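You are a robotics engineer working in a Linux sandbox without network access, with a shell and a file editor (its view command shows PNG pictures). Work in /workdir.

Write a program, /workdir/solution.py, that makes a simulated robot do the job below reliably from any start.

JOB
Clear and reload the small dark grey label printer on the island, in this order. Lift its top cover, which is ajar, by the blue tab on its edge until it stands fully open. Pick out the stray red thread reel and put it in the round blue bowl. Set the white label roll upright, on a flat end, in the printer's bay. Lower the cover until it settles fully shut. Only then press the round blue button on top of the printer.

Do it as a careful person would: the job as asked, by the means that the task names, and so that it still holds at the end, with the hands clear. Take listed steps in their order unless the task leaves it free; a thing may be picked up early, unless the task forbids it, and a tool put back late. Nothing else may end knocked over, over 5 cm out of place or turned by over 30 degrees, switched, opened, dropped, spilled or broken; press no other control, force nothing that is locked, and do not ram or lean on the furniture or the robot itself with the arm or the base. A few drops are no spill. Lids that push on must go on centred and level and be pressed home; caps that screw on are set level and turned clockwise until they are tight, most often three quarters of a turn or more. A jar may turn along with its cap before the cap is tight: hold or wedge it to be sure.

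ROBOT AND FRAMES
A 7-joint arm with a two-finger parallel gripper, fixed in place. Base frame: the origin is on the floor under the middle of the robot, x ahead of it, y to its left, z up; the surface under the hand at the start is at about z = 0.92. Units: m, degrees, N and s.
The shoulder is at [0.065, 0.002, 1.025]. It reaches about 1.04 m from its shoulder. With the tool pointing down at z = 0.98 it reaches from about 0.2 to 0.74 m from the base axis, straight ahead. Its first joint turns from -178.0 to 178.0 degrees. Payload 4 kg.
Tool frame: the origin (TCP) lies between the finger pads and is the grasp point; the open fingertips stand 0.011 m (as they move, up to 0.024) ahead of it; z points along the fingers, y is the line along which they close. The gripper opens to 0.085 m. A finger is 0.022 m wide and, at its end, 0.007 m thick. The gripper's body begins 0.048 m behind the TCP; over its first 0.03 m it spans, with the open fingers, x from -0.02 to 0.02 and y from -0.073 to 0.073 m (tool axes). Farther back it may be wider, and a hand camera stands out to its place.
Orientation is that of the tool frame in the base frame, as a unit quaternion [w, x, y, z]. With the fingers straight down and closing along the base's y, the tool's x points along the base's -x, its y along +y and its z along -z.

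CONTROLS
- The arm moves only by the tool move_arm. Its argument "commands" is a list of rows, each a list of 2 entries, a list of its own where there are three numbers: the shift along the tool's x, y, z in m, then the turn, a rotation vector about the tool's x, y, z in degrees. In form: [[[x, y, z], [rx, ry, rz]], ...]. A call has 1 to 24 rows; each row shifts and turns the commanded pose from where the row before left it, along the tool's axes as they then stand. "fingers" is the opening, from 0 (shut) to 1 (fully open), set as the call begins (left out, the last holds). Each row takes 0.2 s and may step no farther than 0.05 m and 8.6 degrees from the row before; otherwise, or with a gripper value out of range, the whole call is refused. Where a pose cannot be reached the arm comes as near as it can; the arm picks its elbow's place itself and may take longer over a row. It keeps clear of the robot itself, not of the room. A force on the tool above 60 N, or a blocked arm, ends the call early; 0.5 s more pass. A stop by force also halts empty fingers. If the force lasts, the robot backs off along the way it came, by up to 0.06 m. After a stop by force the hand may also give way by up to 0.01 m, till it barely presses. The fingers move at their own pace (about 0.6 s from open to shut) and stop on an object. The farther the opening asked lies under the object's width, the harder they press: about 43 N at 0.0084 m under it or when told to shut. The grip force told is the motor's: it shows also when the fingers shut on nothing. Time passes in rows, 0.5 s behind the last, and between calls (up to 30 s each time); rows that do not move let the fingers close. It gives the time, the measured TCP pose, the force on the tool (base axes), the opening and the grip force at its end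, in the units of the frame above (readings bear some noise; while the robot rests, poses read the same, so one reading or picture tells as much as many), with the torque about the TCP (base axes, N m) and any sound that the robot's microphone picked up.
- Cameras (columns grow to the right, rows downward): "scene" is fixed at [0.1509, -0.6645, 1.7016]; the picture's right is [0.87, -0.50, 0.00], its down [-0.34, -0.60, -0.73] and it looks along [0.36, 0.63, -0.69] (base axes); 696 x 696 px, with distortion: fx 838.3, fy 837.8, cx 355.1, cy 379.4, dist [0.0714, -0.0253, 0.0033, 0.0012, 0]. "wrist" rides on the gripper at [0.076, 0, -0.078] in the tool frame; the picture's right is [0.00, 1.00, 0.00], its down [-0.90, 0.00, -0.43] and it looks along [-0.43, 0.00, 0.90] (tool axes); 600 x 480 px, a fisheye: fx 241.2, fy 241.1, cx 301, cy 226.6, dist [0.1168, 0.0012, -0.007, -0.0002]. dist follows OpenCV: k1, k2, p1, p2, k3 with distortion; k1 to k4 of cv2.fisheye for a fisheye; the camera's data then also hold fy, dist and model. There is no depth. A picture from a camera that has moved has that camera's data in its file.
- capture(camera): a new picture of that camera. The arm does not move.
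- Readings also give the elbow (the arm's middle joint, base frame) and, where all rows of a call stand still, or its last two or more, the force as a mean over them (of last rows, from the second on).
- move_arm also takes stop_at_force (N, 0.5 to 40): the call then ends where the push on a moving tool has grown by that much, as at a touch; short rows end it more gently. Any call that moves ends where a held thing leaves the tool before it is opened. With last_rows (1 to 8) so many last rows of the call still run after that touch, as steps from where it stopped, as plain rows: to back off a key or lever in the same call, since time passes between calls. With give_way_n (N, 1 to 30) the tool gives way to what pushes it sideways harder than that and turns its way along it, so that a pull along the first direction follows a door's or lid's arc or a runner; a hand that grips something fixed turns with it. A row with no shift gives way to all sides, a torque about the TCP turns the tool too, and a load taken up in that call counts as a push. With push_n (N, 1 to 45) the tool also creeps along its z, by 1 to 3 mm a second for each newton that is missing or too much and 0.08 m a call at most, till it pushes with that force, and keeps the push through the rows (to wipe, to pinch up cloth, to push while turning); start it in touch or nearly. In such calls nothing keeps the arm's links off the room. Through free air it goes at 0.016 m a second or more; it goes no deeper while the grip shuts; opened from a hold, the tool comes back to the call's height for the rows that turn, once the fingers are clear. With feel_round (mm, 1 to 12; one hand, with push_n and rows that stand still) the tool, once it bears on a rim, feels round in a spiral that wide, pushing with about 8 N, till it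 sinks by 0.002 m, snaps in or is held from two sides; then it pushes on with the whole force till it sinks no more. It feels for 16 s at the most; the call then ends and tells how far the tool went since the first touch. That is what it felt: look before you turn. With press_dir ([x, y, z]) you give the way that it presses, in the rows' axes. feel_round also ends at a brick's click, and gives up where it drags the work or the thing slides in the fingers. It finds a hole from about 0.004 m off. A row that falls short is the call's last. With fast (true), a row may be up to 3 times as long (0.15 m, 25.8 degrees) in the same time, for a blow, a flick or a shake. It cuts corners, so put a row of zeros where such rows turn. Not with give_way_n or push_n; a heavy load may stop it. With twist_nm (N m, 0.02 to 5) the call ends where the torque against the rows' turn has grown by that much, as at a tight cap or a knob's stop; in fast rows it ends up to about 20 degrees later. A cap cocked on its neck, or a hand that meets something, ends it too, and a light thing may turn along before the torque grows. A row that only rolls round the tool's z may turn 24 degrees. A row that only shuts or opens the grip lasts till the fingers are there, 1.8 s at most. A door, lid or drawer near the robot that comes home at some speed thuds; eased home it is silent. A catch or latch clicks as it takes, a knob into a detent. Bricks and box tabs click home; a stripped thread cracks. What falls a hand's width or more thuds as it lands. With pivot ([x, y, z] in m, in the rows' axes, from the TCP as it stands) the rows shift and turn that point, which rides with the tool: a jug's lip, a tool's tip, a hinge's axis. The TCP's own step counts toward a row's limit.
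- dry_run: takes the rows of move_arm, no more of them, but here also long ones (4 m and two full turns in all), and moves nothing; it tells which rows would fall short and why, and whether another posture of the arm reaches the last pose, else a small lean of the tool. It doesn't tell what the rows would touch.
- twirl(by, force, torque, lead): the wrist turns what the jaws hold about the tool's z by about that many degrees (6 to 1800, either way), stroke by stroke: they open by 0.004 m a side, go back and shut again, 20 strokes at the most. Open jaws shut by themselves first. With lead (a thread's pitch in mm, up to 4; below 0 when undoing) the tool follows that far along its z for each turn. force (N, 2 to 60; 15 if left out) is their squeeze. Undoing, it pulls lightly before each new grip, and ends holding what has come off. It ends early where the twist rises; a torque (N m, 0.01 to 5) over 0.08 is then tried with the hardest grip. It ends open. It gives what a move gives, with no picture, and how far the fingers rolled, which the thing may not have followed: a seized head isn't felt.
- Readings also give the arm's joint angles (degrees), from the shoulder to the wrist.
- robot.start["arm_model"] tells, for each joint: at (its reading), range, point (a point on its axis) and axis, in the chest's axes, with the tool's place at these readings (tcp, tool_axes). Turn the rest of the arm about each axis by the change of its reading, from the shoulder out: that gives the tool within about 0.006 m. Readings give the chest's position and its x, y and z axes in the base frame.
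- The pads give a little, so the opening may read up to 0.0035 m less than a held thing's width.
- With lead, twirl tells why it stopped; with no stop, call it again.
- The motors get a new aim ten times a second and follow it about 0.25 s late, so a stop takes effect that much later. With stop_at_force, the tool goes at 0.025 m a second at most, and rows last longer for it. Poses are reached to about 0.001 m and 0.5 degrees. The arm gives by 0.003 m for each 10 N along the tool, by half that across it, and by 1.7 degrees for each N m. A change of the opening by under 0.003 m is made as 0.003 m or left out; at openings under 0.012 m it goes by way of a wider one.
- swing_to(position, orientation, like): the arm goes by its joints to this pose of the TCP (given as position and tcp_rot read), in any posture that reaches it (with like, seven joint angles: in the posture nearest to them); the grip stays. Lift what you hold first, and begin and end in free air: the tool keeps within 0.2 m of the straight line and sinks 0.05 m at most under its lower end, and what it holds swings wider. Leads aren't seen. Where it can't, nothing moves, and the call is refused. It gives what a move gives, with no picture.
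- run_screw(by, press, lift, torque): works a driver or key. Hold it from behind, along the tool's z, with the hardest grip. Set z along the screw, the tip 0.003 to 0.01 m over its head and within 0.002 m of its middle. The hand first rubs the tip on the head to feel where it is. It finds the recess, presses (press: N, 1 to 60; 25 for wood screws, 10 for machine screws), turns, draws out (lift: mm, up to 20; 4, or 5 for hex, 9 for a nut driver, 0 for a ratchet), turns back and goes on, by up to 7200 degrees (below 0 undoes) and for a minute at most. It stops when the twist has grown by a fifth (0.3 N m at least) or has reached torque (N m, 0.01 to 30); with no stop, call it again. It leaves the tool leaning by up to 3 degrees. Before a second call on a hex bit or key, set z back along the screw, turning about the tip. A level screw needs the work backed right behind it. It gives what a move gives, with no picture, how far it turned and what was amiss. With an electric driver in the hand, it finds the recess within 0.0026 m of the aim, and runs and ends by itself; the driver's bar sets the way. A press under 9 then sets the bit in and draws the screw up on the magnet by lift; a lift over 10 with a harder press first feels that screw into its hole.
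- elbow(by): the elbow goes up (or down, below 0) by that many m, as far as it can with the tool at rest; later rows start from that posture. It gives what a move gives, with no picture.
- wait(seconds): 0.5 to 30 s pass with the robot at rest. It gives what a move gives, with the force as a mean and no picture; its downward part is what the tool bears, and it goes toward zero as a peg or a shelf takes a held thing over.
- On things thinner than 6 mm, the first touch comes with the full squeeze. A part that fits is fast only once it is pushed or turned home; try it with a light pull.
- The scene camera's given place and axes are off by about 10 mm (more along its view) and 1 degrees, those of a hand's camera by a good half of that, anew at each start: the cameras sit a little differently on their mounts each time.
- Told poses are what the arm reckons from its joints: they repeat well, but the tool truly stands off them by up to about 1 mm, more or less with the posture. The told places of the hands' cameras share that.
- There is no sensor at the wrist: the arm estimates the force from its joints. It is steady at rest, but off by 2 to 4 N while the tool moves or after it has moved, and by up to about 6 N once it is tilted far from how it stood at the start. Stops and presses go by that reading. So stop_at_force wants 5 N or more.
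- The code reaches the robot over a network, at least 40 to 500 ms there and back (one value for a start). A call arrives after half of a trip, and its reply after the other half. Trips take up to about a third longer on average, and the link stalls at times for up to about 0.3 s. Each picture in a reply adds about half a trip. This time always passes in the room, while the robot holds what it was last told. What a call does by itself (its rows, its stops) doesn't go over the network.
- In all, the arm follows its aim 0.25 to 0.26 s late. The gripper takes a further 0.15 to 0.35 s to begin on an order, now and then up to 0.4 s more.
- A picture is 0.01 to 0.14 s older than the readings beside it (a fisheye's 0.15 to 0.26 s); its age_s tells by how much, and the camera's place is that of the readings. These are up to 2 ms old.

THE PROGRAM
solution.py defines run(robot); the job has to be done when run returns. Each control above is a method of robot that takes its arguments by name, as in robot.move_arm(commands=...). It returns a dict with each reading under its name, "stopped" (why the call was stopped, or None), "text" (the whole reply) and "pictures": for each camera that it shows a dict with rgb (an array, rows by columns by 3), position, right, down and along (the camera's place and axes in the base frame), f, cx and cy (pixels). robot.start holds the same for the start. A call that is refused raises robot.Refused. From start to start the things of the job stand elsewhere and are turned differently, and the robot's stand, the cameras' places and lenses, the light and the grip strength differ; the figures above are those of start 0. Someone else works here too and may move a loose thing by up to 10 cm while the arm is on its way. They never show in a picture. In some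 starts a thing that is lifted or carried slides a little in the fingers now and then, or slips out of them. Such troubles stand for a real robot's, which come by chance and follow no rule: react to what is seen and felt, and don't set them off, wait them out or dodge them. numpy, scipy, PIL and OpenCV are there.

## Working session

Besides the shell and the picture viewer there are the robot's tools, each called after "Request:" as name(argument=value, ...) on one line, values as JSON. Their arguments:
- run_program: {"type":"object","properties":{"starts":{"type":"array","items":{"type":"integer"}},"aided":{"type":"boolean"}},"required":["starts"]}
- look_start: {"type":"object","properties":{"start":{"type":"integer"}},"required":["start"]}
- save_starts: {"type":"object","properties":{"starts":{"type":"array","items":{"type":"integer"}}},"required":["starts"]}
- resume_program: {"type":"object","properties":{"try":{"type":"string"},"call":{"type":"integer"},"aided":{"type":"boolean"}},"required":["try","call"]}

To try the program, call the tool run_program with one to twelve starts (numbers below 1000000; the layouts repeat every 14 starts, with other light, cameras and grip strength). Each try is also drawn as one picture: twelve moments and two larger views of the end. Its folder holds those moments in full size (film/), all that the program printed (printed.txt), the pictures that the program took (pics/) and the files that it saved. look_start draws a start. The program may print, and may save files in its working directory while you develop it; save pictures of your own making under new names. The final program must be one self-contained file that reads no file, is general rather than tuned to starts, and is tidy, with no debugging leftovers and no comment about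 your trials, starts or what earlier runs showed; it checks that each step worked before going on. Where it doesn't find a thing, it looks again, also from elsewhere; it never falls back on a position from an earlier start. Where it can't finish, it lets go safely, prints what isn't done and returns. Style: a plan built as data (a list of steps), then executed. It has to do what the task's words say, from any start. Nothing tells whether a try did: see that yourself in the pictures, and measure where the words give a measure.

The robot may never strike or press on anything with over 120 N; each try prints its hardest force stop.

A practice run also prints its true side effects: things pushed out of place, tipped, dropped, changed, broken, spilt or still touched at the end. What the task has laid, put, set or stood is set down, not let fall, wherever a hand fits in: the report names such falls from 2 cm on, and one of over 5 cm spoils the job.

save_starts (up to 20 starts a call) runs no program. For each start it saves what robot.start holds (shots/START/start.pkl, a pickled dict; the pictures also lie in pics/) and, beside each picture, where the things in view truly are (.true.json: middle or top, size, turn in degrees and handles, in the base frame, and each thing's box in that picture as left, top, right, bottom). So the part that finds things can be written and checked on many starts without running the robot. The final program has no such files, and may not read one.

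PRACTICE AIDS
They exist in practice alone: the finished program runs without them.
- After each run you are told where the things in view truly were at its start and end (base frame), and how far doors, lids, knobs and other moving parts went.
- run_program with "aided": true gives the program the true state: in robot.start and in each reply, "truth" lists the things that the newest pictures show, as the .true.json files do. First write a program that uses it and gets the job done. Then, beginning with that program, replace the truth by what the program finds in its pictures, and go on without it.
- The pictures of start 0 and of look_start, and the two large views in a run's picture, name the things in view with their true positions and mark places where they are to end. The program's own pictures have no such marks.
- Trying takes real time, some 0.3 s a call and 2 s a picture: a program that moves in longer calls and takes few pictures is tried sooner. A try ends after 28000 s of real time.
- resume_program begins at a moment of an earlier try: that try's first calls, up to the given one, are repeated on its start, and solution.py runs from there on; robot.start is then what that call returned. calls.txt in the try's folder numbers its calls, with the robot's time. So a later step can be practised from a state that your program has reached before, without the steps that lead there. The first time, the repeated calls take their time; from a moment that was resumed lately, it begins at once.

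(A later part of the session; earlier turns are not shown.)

View /workdir/my/scenes_a.png

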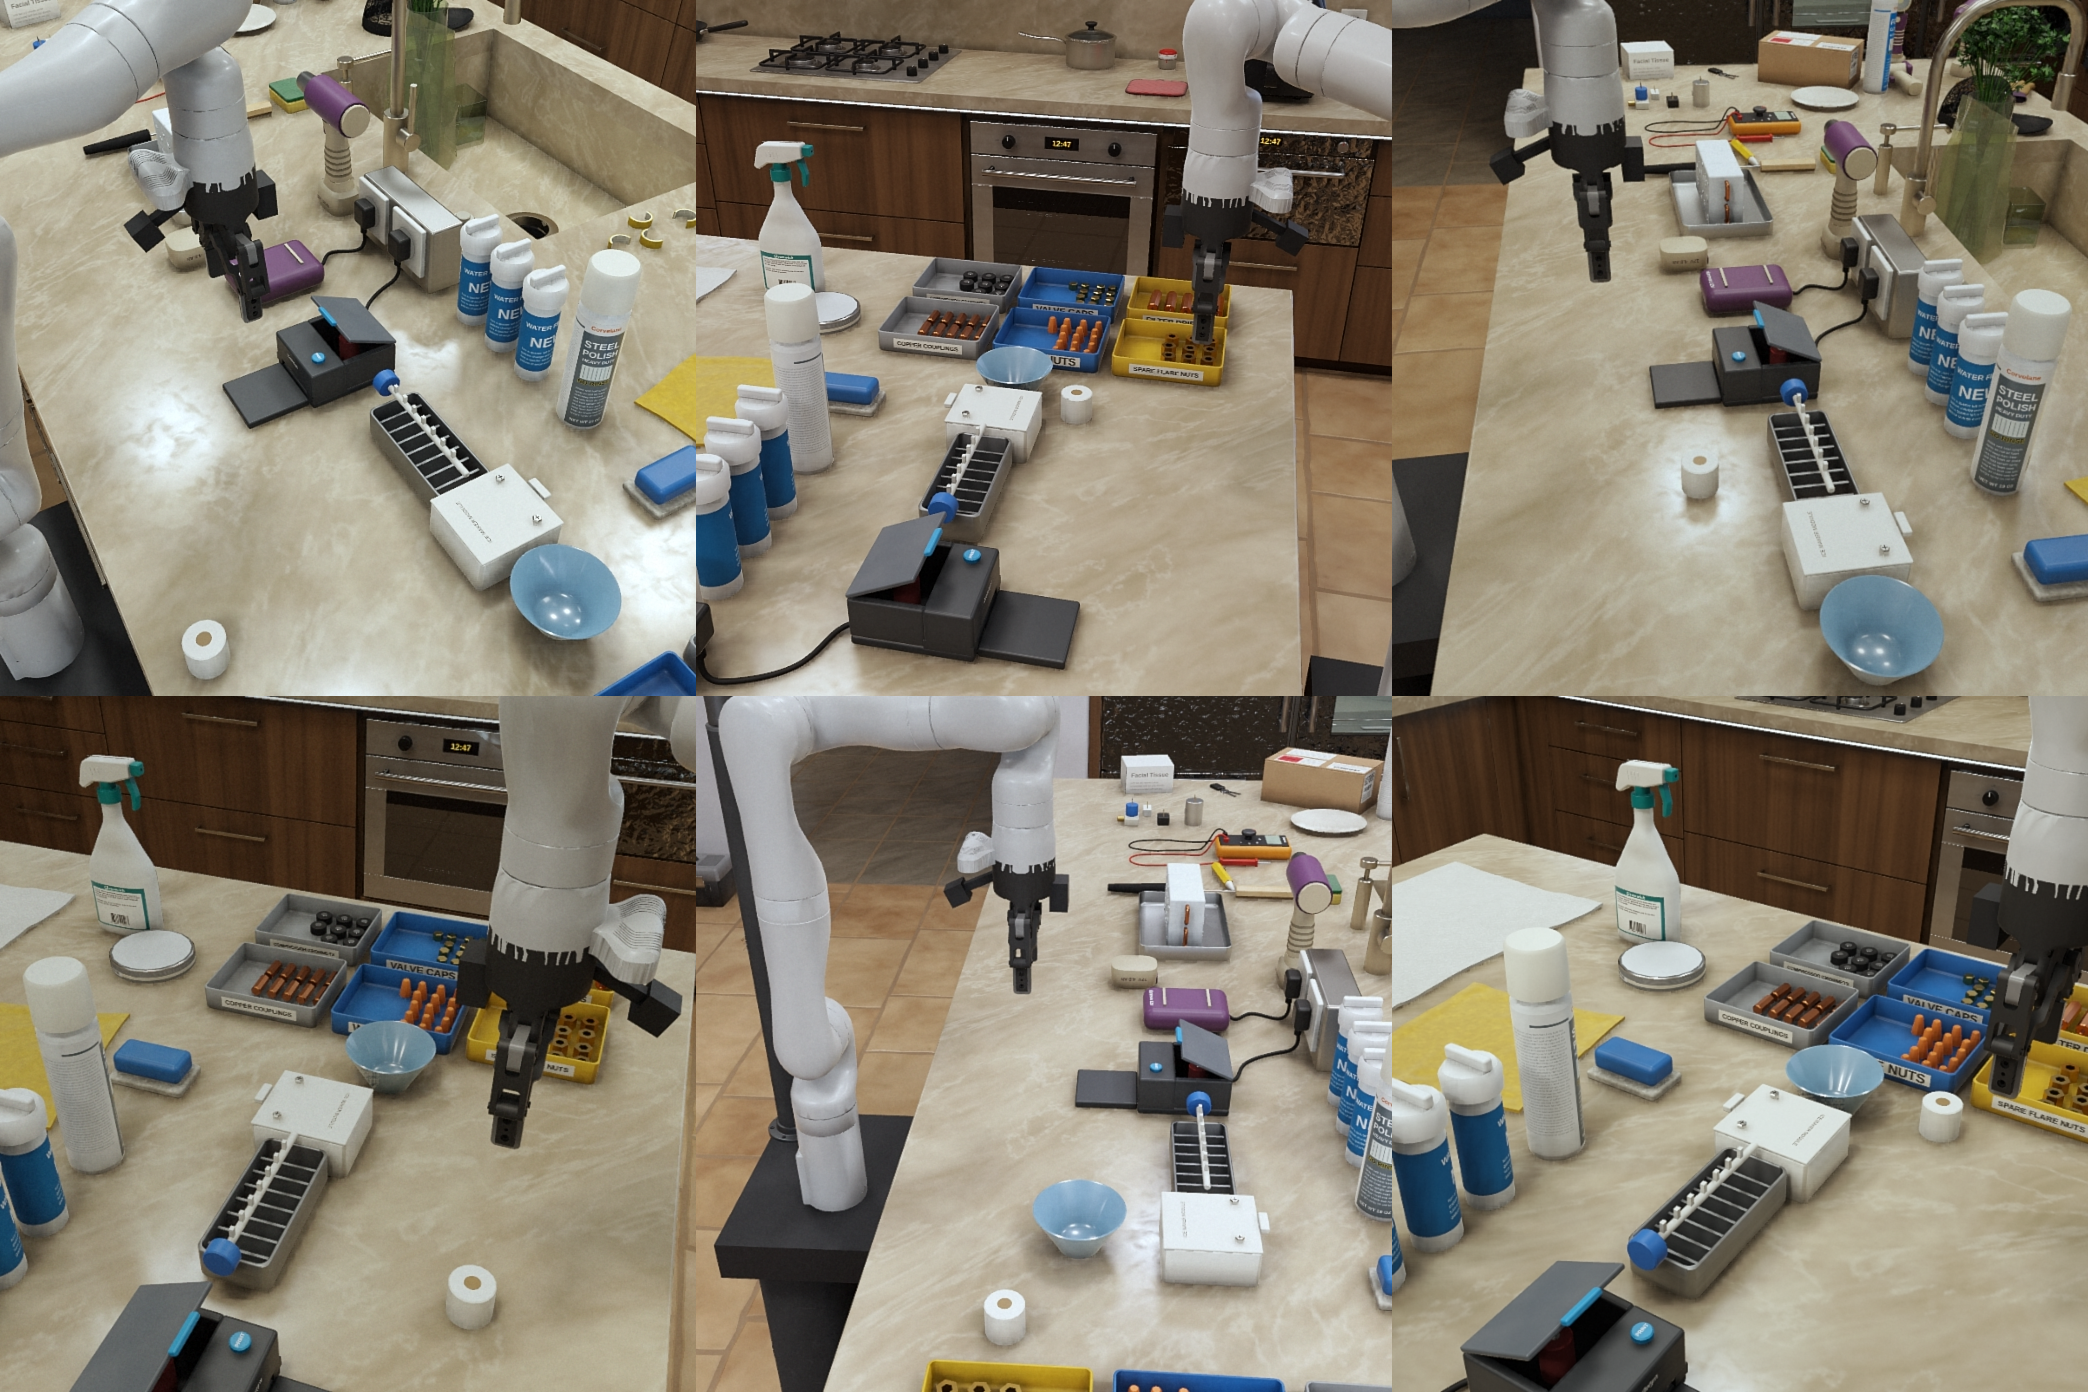

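View /workdir/my/scenes_b.png

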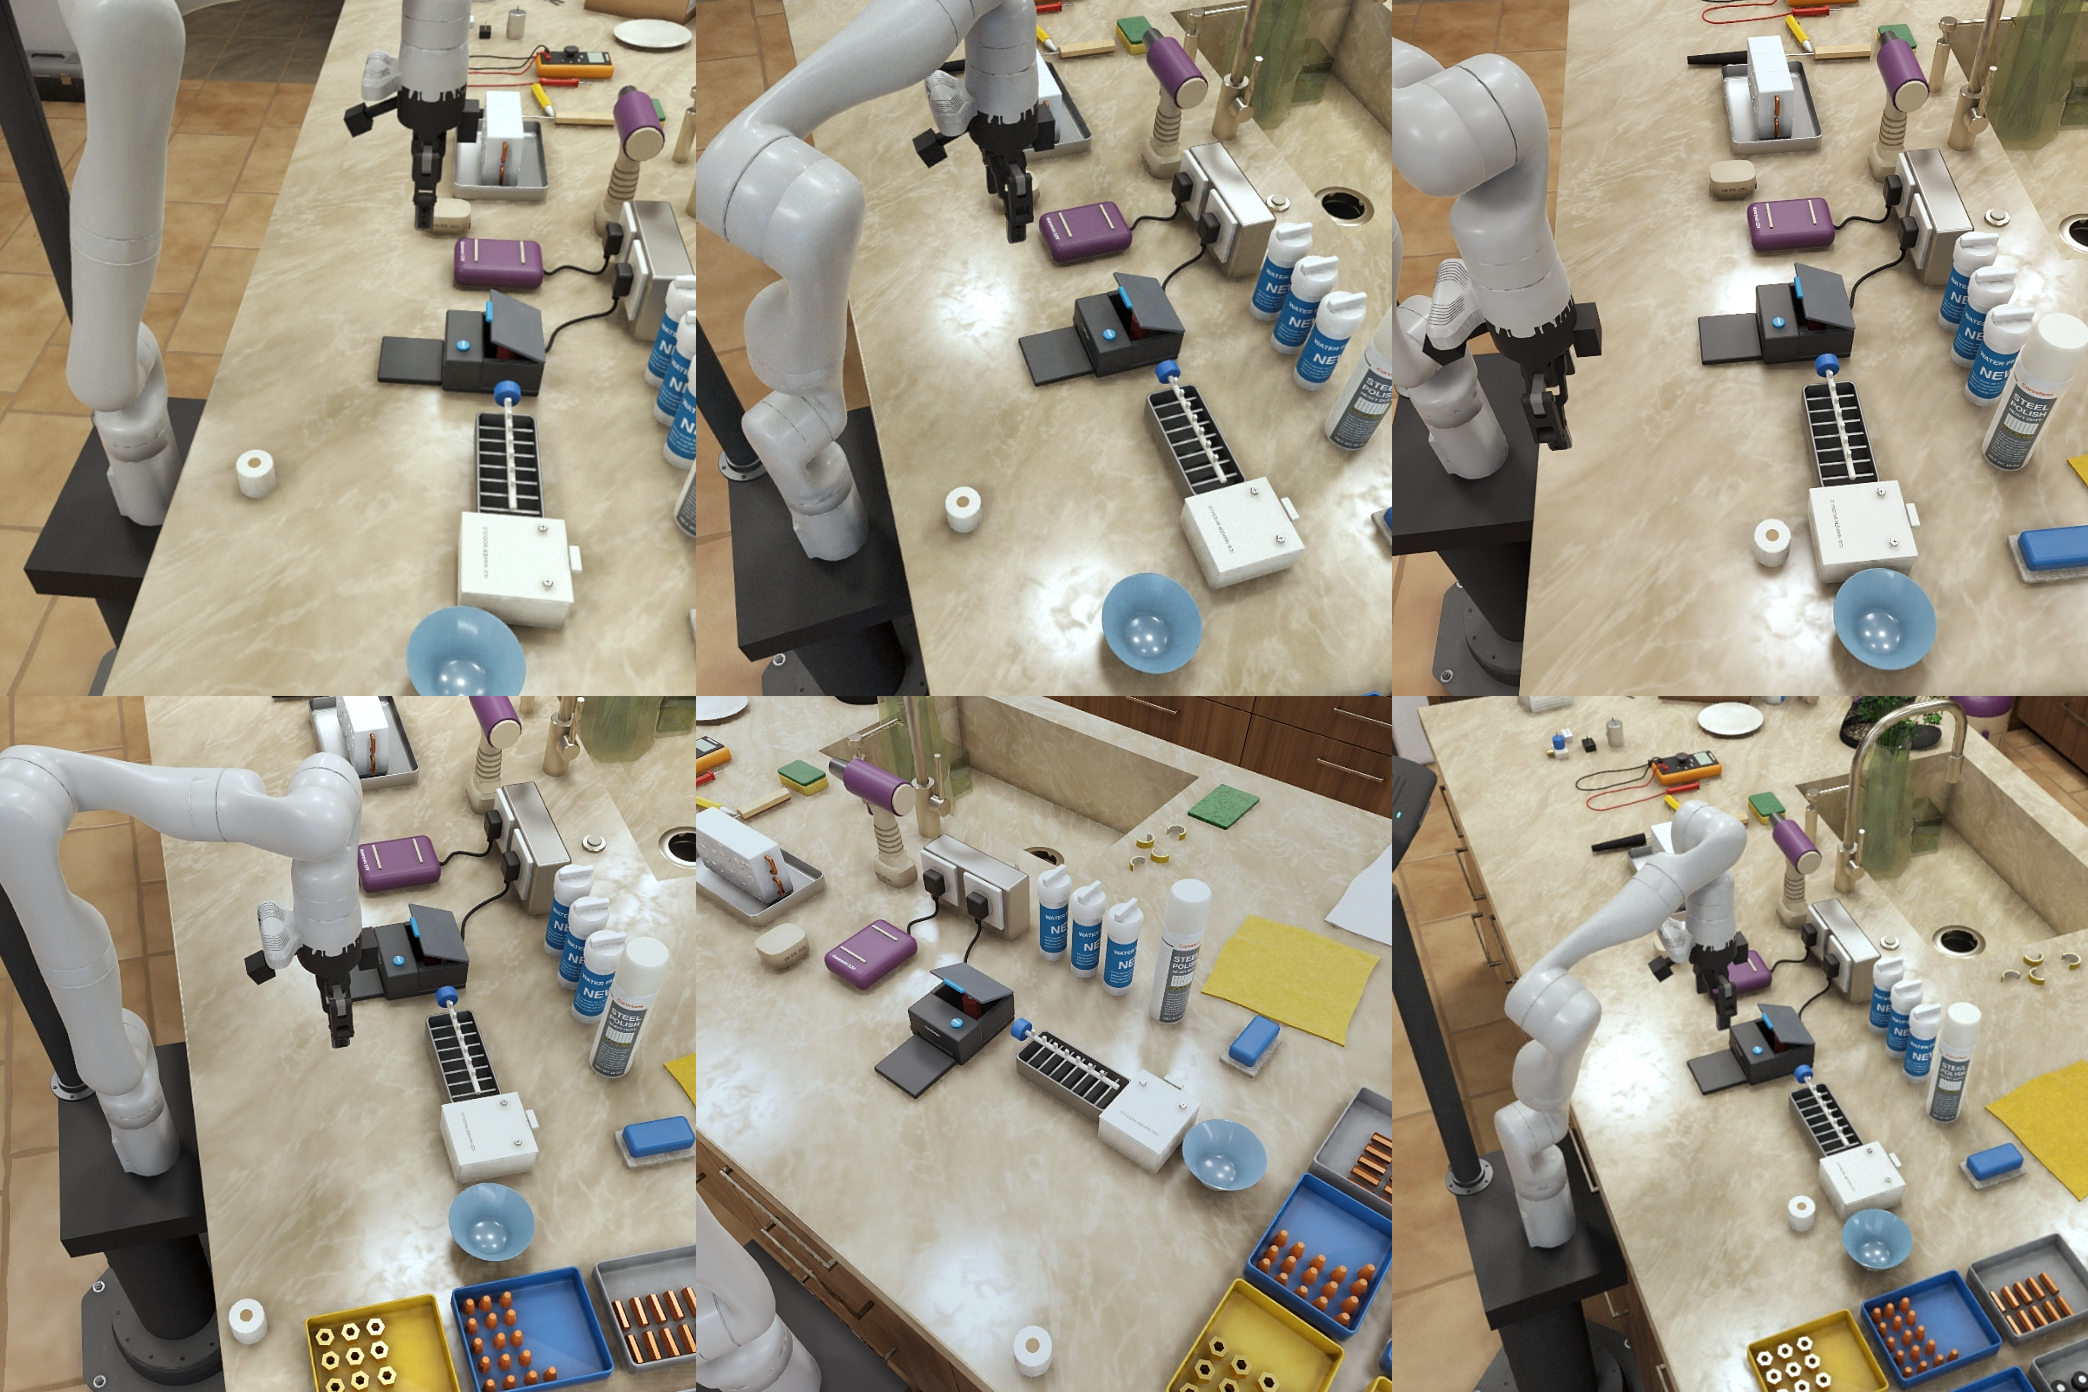

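View /workdir/my/wrists_a.png

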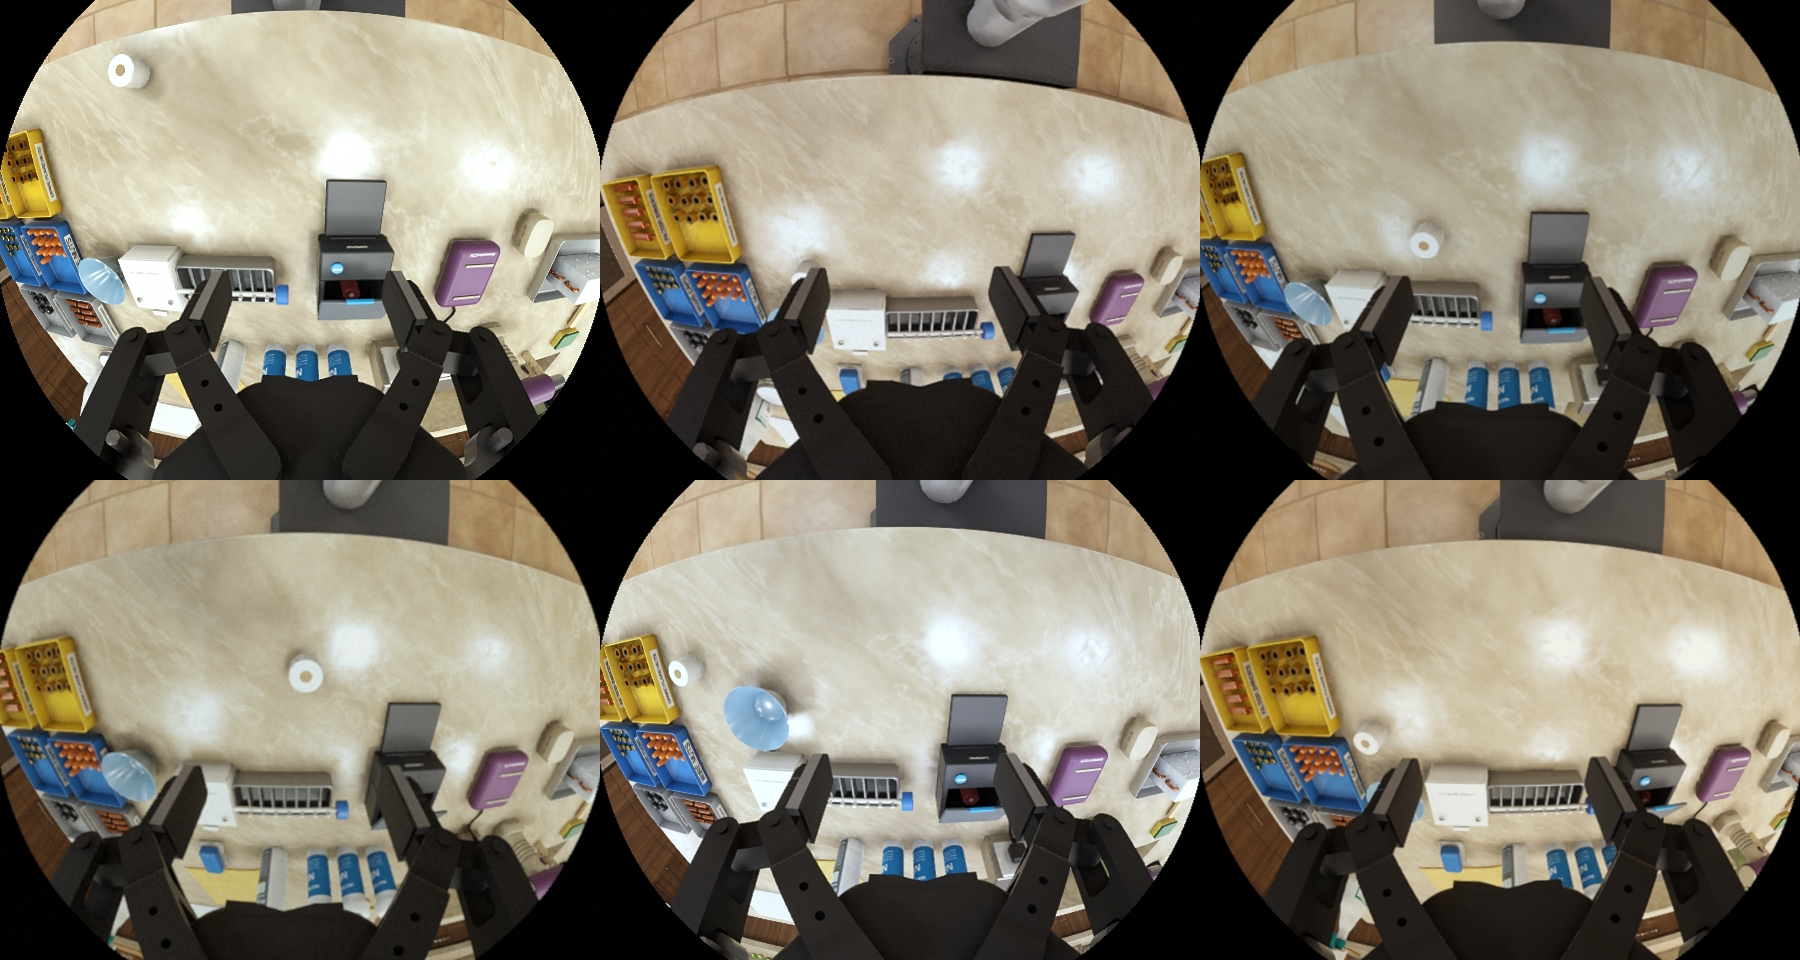

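View /workdir/my/wrists_b.png

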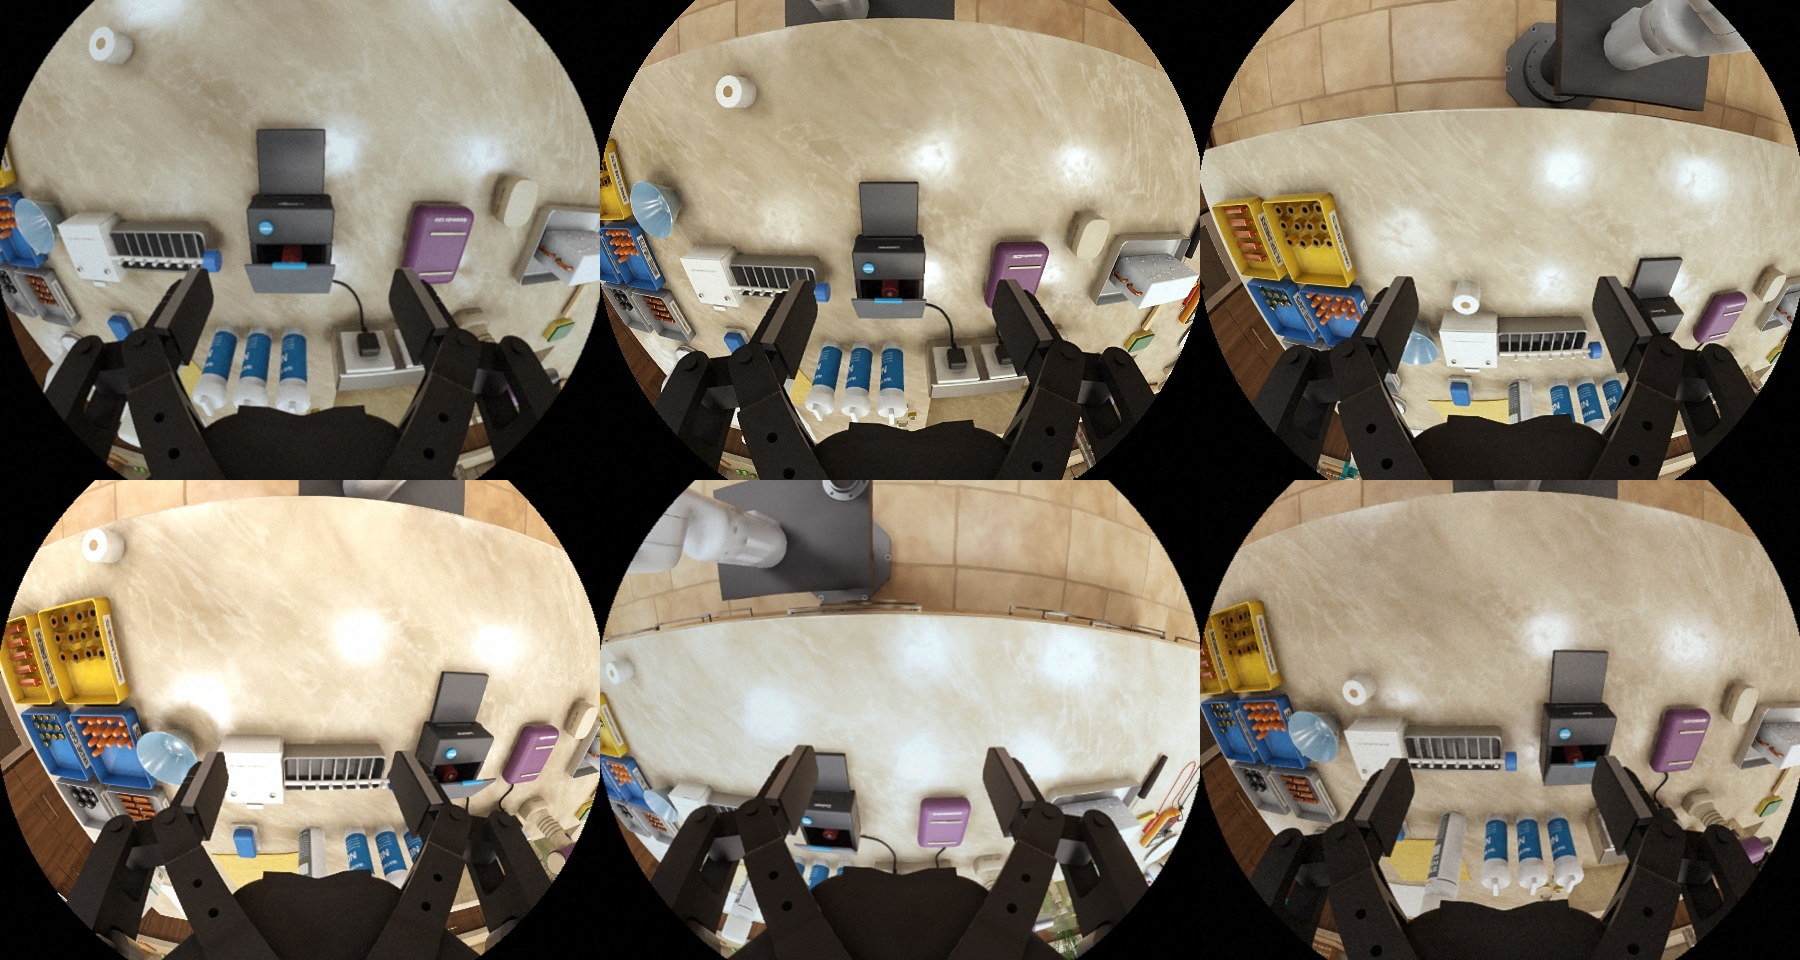

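```bash
cd /workdir; cat > lib0.py <<'E'
import numpy as np, pickle
from scipy.spatial.transform import Rotation as Rot
np.set_printoptions(precision=4, suppress=True, linewidth=160)
def pose(r):
    w,x,y,z=r['tcp_rot']
    return np.array(r['position'],float), Rot.from_quat([x,y,z,w]).as_matrix()
DOWN=np.array([[-1.,0,0],[0,1,0],[0,0,-1]])
def rot(ax,deg): return Rot.from_euler(ax,deg,degrees=True).as_matrix()
class Arm:
    def __init__(s,robot):
        s.robot=robot; s.r=robot.start; s.p,s.R=pose(s.r); s.shots=[]
    def rows(s,way,step=0.04,turn=7.5):
        p,R=s.p,s.R; out=[]
        for p1,R1 in way:
            p1=np.array(p1,float)
            rv=Rot.from_matrix(R.T@R1).as_rotvec()
            n=max(1,int(np.ceil(max(np.linalg.norm(p1-p)/step,np.degrees(np.linalg.norm(rv))/turn))))
            d=(p1-p)/n
            for i in range(n):
                out.append([list(map(float,R.T@d)),list(map(float,np.degrees(rv/n)))])
                R=R@Rot.from_rotvec(rv/n).as_matrix()
            p=p1;R=R1
        return out
    def path(s,way,step=0.04,turn=7.5,tag='',**kw):
        rows=s.rows(way,step,turn)
        for i in range(0,len(rows),24):
            s.r=s.robot.move_arm(commands=rows[i:i+24],**kw)
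            if s.r['stopped']: break
        pm,Rm=pose(s.r)
        p,R=np.array(way[-1][0],float),way[-1][1]
        print(tag,'t',s.r['clock'],'p',pm,'err',(pm-p)*1000,'rerr',np.degrees(Rot.from_matrix(Rm@R.T).as_rotvec()).round(2),'F',s.r['force'],'M',s.r['moment'],'gap',s.r['finger_gap'],s.r['grip_force'],'q',s.r['joint angles'],'stop',s.r['stopped'], [k for k in s.r if 'sound' in k and print(s.r[k])])
        if s.r['stopped']: s.p,s.R=pm,Rm
        else: s.p,s.R=p,R
        return s.r
    def go(s,p,R=None,**kw): return s.path([(p,s.R if R is None else R)],**kw)
    def grip(s,gap,**kw): return s.path([(s.p,s.R)],fingers=float(np.clip(gap/0.085,0,1)),**kw)
    def cap(s,cam='wrist'):
        r=s.robot.capture(camera=cam)
        pic=r['pictures'][cam]
        s.shots.append(dict(pic,cam=cam,p=s.p,R=s.R,truth=r.get('truth')))
        return r
    def save(s): pickle.dump(s.shots,open('shots.pkl','wb'))
def thing(r,name):
    T=r['truth']
    if isinstance(T,dict): T=T['things']
    for t in T:
        if t['name']==name: return t
E
cat > exp1.py <<'E'
def run(robot):
    a=Arm(robot)
    piv=np.array(thing(robot.start,'printer lid')['pivot'])
    r=a.go(piv+[-0.12,0,0.17],DOWN); print(r['text']); print(r.keys(), r['pictures'].keys())
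    r=a.cap(); print(r['text']); print(r.keys())
    a.go(piv+[-0.10,0,0.09],DOWN); a.cap()
    a.go(piv+[-0.02,0,0.09],DOWN); a.cap()
    a.go(piv+[-0.06,0,0.12],DOWN)
    a.go(piv+[-0.06,0,0.10],rot('z',90)@DOWN); a.cap()
    a.go(piv+[-0.06,0.03,0.09],rot('x',20)@rot('z',90)@DOWN); a.cap()
    a.go(piv+[-0.06,0,0.12],rot('z',90)@DOWN)
    a.go(piv+[-0.13,0,0.07],rot('y',-45)@rot('z',90)@DOWN); a.cap(); a.cap('scene')
    a.go(piv+[-0.13,0,0.12],DOWN)
    a.go(piv+[-0.14,0,0.06],rot('y',-25)@DOWN); a.cap()
    a.save()
E
cat lib0.py exp1.py > solution.py
```

```text
(no output)
```

Request:
run_program(starts=[0], aided=true)

```text
start 0: the program ran to its end; ended at 18 s after 18 calls; force stops 0; side effects: none; picture: runs/002_start0/film.png
truly, at the start (base frame, m): printer lid middle [0.562, 0.09, 1.001], turned to 25.0 degrees (shut 0.0, open 110.0); red thread reel middle [0.557, 0.09, 0.952], turned 0.0 degrees; dessert coupe middle [0.55, -0.37, 0.948], turned 0.0 degrees; label roll middle [0.212, -0.228, 0.94], turned -171.0 degrees; print button middle [0.494, 0.06, 0.984], slid to -0.0 (shut 0.0, open 0.003); ejector knob middle [0.55, -0.056, 0.978], turned to 0.0 degrees (shut 0.0, open 360.0); label printer middle [0.49, 0.09, 0.95], turned -90.0 degrees; ice maker module middle [0.55, -0.17, 0.945], turned 90.0 degrees; right module screw middle [0.58, -0.222, 0.977], turned to -0.0 degrees (shut 0.0, open 1080.0); module cover middle [0.554, -0.255, 0.972], turned to -0.0 degrees (shut 0.0, open 120.0); left module screw middle [0.58, -0.288, 0.977], turned to -0.0 degrees (shut 0.0, open 1080.0); label printer cord middle [0.661, 0.185, 0.928]; battery charger middle [0.55, 0.32, 0.94], turned -90.0 degrees; steel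 polish cap middle [0.77, -0.15, 1.142], turned -90.0 degrees; new water filter middle [0.77, 0.02, 1.005], turned 0.0 degrees; new water filter middle [0.77, -0.05, 1.005], turned 0.0 degrees
truly, at the end (base frame, m): printer lid middle [0.562, 0.09, 1.001], turned to 25.0 degrees (shut 0.0, open 110.0); red thread reel middle [0.557, 0.09, 0.952], turned 0.0 degrees; dessert coupe middle [0.55, -0.37, 0.948], turned 0.0 degrees; label roll middle [0.212, -0.228, 0.94], turned -171.0 degrees; print button middle [0.494, 0.06, 0.984], slid to -0.0 (shut 0.0, open 0.003); label printer middle [0.49, 0.09, 0.95], turned -90.0 degrees; battery charger middle [0.55, 0.32, 0.94], turned -90.0 degrees; label printer cord middle [0.661, 0.185, 0.928]; ejector knob middle [0.55, -0.056, 0.978], turned to 0.0 degrees (shut 0.0, open 360.0); label printer plug middle [0.728, 0.22, 0.99], turned -90.0 degrees; battery charger cord middle [0.677, 0.329, 0.93]; new water filter middle [0.77, 0.09, 1.005], turned 0.0 degrees; battery charger plug middle [0.728, 0.325, 0.99], turned -90.0 degrees; new water filter middle [0.77, 0.02, 1.005], turned 0.0 degrees; spare battery middle [0.465, 0.45, 0.941], turned 0.0 degrees; top island storage drawer middle [0.391, 0.138, 0.735], slid to 0.0 (shut 0.0, open 0.455)
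truly, parts that move: printer lid turns from 0 (shut) to 110 (open) degrees: 25 at the start, 25 to 25 on the way, 25 at the end; print button slides from 0 (shut) to 3 (open) mm: -0 at the start, -0 to -0 on the way, -0 at the end; ejector knob turns from 0 (shut) to 360 (open) degrees: 0 at the start, 0 to 0 on the way, 0 at the end; right module screw turns from 0 (shut) to 1080 (open) degrees: -0 at the start, -0 to -0 on the way, -0 at the end; module cover turns from 0 (shut) to 120 (open) degrees: -0 at the start, -0 to -0 on the way, -0 at the end; left module screw turns from 0 (shut) to 1080 (open) degrees: -0 at the start, -0 to -0 on the way, -0 at the end; top island storage drawer slides from 0 (shut) to 455 (open) mm: 0 at the start, 0 to 0 on the way, 0 at the end
position: [0.4796, 0.0906, 1.1532]
tcp_rot: [-0.002, -0.001, 1.0, 0.0]
force: [-0.2, -1.4, 0.6]
moment: [0.23, -0.06, 0.14]
finger_gap: 0.085
grip_force: 0.1
joint angles: [147.3, -30.8, 100.0, 69.2, 31.0, 103.0, 142.0]
elbow: [0.2439, -0.102, 1.39]
joints allow a turn about the tool's z of: [340.0, -50.0]
chest position: [0.0002, -0.0001, 1.0249]
chest axes: [[1.0, 0.0001, 0.0], [-0.0001, 1.0, 0.0], [0.0, 0.0, 1.0]]
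dict_keys(['stopped', 'text', 'clock', 'position', 'tcp_rot', 'force', 'moment', 'finger_gap', 'grip_force', 'joint angles', 'elbow', "joints allow a turn about the tool's z of", 'chest position', 'chest axes', 'truth', 'pictures']) dict_keys([])
taken
dict_keys(['stopped', 'text', 'taken', 'truth', 'pictures'])
 t 2.9 p [0.5003 0.09   1.0722] err [ 0.3  0.  -0.8] rerr [0.   0.23 0.11] F [0.2, -1.7, 0.3] M [0.28, -0.05, 0.02] gap 0.085 0.1 q [146.9, -35.0, 103.1, 79.8, 33.9, 91.1, 139.7] stop None []
 t 4.1 p [0.5797 0.0902 1.0726] err [-0.3  0.2 -0.4] rerr [0.11 0.34 0.11] F [-0.2, -2.9, -1.2] M [0.2, -0.13, 0.01] gap 0.085 0.0 q [158.2, -43.5, 109.8, 61.7, 40.6, 98.2, 145.1] stop None []
 t 5.2 p [0.5404 0.0895 1.1032] err [ 0.4 -0.5  0.2] rerr [ 0.   -0.11  0.11] F [0.5, -2.1, 0.4] M [0.3, -0.13, 0.02] gap 0.085 0.0 q [153.7, -38.3, 105.8, 66.4, 37.3, 99.1, 143.0] stop None []
 t 7.5 p [0.5387 0.0907 1.0901] err [-1.3  0.7  7.1] rerr [  0.25   0.08 -38.56] F [-0.6, -1.7, 0.4] M [0.37, -0.15, 0.19] gap 0.085 0.1 q [155.2, -58.8, 69.4, 68.9, 64.8, 117.6, 175.3] stop None []
 t 8.8 p [0.5566 0.1145 1.0811] err [16.6 -5.5  8.1] rerr [  0.34  -0.31 -38.2 ] F [-0.2, -1.5, 0.2] M [0.23, -0.11, 0.07] gap 0.085 0.0 q [143.0, -62.5, 62.2, 85.1, 65.3, 96.8, 170.9] stop None []
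 t 10.2 p [0.5395 0.094  1.1057] err [-0.5  4.   2.7] rerr [  2.48  -0.83 -38.5 ] F [0.8, -0.9, 0.5] M [0.22, 0.01, 0.12] gap 0.085 0.1 q [154.7, -58.0, 67.3, 68.1, 65.0, 117.5, 175.3] stop None []
 t 12.2 p [0.4864 0.139  1.0562] err [16.4 49.   3.2] rerr [  2.56  -1.35 -38.53] F [1.2, -0.5, 2.8] M [0.3, 0.2, -0.06] gap 0.085 0.0 q [169.6, -37.1, 93.6, 109.4, 75.7, 100.2, 138.9] stop None []
 t 15.9 p [0.4847 0.1373 1.1062] err [14.7 47.3  3.2] rerr [  2.22  -1.05 -38.53] F [0.0, -2.4, 0.6] M [0.33, -0.02, 0.09] gap 0.085 0.0 q [149.9, -36.6, 93.3, 77.2, 37.1, 95.8, 91.7] stop None []
 t 17.3 p [0.4785 0.1459 1.046 ] err [18.5 55.9  3. ] rerr [  2.31  -1.28 -38.49] F [1.3, -2.8, 1.1] M [0.4, 0.15, 0.3] gap 0.085 0.0 q [158.3, -26.5, 101.4, 101.1, 52.8, 79.1, 72.0] stop None []
```

```bash
cd /workdir; ls runs/002_start0 runs/002_start0/pics; cat runs/002_start0/calls.txt | cut -c1-200; cat > sheet.py <<'E'
import sys
from PIL import Image
def sheet(files,out,cols=3,crop=None,scale=1):
    ims=[Image.open(f).convert('RGB') for f in files]
    if crop: ims=[i.crop(crop) for i in ims]
    if scale!=1: ims=[i.resize((int(i.width*scale),int(i.height*scale)),Image.LANCZOS) for i in ims]
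    w=max(i.width for i in ims);h=max(i.height for i in ims)
    W=Image.new('RGB',(w*min(cols,len(ims)),h*((len(ims)+cols-1)//cols)))
    for k,i in enumerate(ims): W.paste(i,((k%cols)*w,(k//cols)*h))
    W.save(out)
if __name__=='__main__':
    import argparse
    p=argparse.ArgumentParser();p.add_argument('out');p.add_argument('files',nargs='+');p.add_argument('-c',type=int,default=3);p.add_argument('--crop',default=None);p.add_argument('-s',type=float,default=1)
    a=p.parse_args()
    sheet(a.files,a.out,a.c,tuple(map(int,a.crop.split(','))) if a.crop else None,a.s)
E
python3 sheet.py my/s.png $(ls runs/002_start0/pics/*wrist.png | tail -n 7 | head -6) --crop 130,80,470,380 -s 1.8
```

```text
runs/002_start0:
calls.txt
film
film.png
pics
printed.txt
shots.pkl
solution.py

runs/002_start0/pics:
000_scene.json
000_scene.png
000_wrist.json
000_wrist.png
002_wrist.json
002_wrist.png
004_wrist.json
004_wrist.png
006_wrist.json
006_wrist.png
010_wrist.json
010_wrist.png
012_wrist.json
012_wrist.png
016_wrist.json
016_wrist.png
017_scene.json
017_scene.png
020_wrist.json
020_wrist.png
1 1.6 s move_arm
2 1.6 s capture
3 2.9 s move_arm
4 3.0 s capture
5 4.1 s move_arm
6 4.2 s capture
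7 5.2 s move_arm
8 7.5 s move_arm
9 7.6 s capture
10 8.8 s move_arm
11 8.9 s capture
12 10.2 s move_arm
13 12.2 s move_arm
14 12.3 s capture
15 12.4 s capture
16 15.9 s move_arm
17 17.3 s move_arm
18 17.4 s capture
```

View /workdir/my/s.png

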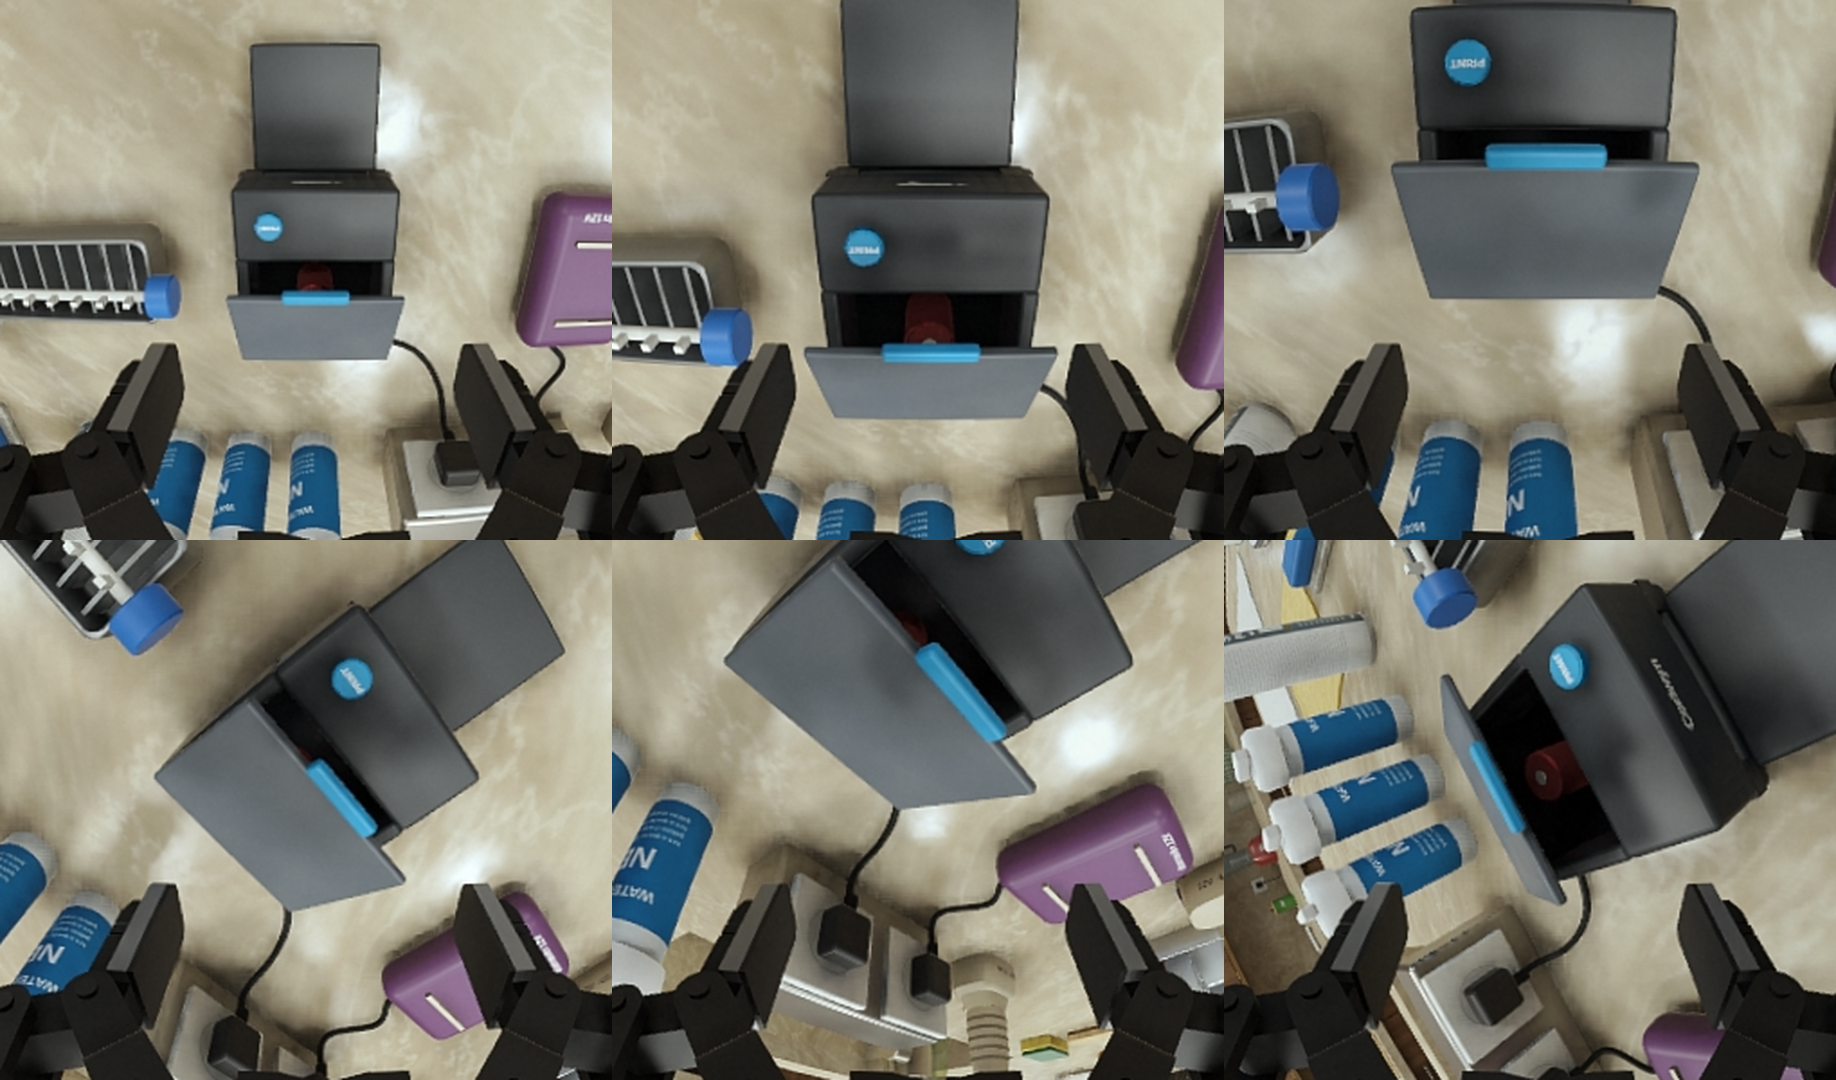

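```bash
cd /workdir; cat > cam.py <<'E'
import numpy as np, cv2, pickle
from scipy.spatial.transform import Rotation as Rot
np.set_printoptions(precision=4, suppress=True, linewidth=160)
def axes(pic): return np.array([pic['right'],pic['down'],pic['along']],float).T
def project(pic,P,fix=np.zeros(6)):
    A=axes(pic); c=np.array(pic['position'])+A@fix[:3]; A=A@Rot.from_rotvec(fix[3:6]).as_matrix()
    q=(np.atleast_2d(P)-c)@A
    k=pic['dist']
    if pic['model']=='fisheye':
        r=np.hypot(q[:,0],q[:,1]); t=np.arctan2(r,q[:,2])
        d=t*(1+k[0]*t**2+k[1]*t**4+k[2]*t**6+k[3]*t**8)/np.maximum(r,1e-9)
        x,y=q[:,0]*d,q[:,1]*d
    else:
        a,b=q[:,0]/q[:,2],q[:,1]/q[:,2]; r2=a*a+b*b; g=1+k[0]*r2+k[1]*r2**2+k[4]*r2**3
        x=a*g+2*k[2]*a*b+k[3]*(r2+2*a*a); y=b*g+k[2]*(r2+2*b*b)+2*k[3]*a*b
    return np.c_[pic['f']*x+pic['cx'],pic['fy']*y+pic['cy']]
E
python3 - <<'E'
from cam import *
from scipy.optimize import least_squares
S=[s for s in pickle.load(open('runs/002_start0/shots.pkl','rb')) if s['cam']=='wrist']
def blobs(s):
    hsv=cv2.cvtColor(s['rgb'],cv2.COLOR_RGB2HSV)
    m=((hsv[...,0]>90)&(hsv[...,0]<106)&(hsv[...,1]>110)&(hsv[...,2]>90)).astype(np.uint8)
    cs,_=cv2.findContours(m,cv2.RETR_EXTERNAL,cv2.CHAIN_APPROX_NONE)
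    return [c for c in cs if cv2.contourArea(c)>30]
obs=[]
for s in S:
    cs=blobs(s); o=[]
    for P in ([0.494,0.06,0.986],[0.526,0.09,1.022]):
        u=project(s,P)[0]
        cen=[np.array([cv2.moments(c)['m10'],cv2.moments(c)['m01']])/cv2.moments(c)['m00'] for c in cs]
        k=np.argmin([np.linalg.norm(c-u) for c in cen]); o.append(cen[k]); print(u,cen[k],cv2.minAreaRect(cs[k])[1],end=' | ')
    print(); obs.append(o)
obs=np.array(obs)
def res(x): return np.r_[np.concatenate([(project(s,x[6:].reshape(2,3),x[:6])-o).ravel() for s,o in zip(S,obs)])/0.4,x[:3]/0.004,x[3:6]/0.008]
r=least_squares(res,np.r_[np.zeros(6),0.494,0.06,0.986,0.526,0.09,1.022]); print(r.x, r.fun*0.4)
print(np.sqrt(np.diag(np.linalg.inv(r.jac.T@r.jac))))
np.save('my/fix0.npy',r.x[:6])
E
python3 sheet.py my/s.png runs/002_start0/pics/0{12,16,20,06}_wrist.png --crop 180,100,400,300 -s 4 -c 2
```

```text
[273.426  205.1695] [278.7197 205.5349] (15.0, 16.0) | [300.9769 247.6487] [305.3621 245.153 ] (7.0, 38.0) | 
[261.6737 217.0375] [269.4985 217.0256] (20.0, 21.0) | [301.9499 282.154 ] [307.0698 275.6657] (10.0, 54.0) | 
[255.3862 103.9956] [265.0239 114.0366] (24.0, 24.0) | [302.1213 161.7475] [308.289  166.5666] (14.0, 67.0) | 
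[322.0429 151.4493] [325.3029 156.6145] (21.0, 22.0) | [314.9477 224.9273] [319.4735 223.3878] (52.06331253051758, 11.822710037231445) | 
[331.5041  55.9242] [334.5412  71.8642] (30.405588150024414, 30.405588150024414) | [319.812  160.0803] [322.9541 163.8789] (67.34988403320312, 16.443004608154297) | 
[314.1614 142.047 ] [319.9295 149.7008] (25.0, 18.0) | [270.8454 215.566 ] [280.9451 216.5781] (55.46570587158203, 8.55907917022705) | 
[227.6832 265.3713] [236.4161 262.789 ] (11.0, 21.0) | [281.3292 309.9816] [286.7371 302.8605] (6.640783309936523, 43.006980895996094) | 
[-0.0024  0.     -0.013   0.003  -0.0056  0.0049  0.4936  0.0609  0.9845  0.5254  0.0902  1.0194] [ 0.1939  0.719  -0.4933  0.4475  0.3444  0.3812 -0.0533  0.3174 -0.6273 -0.7194 -0.8591 -0.0245  0.1306  0.703  -0.377   0.5579  0.029  -0.3614  1.1263
  0.5372 -0.2869 -0.3594  0.0953 -0.5371  0.4116 -0.6834  0.2735 -0.866  -0.2375  0.0017 -1.2979  0.1487 -0.2815  0.2431]
[0.0005 0.0006 0.0006 0.0033 0.0028 0.0031 0.0003 0.0003 0.0003 0.0002 0.0002 0.0003]
```

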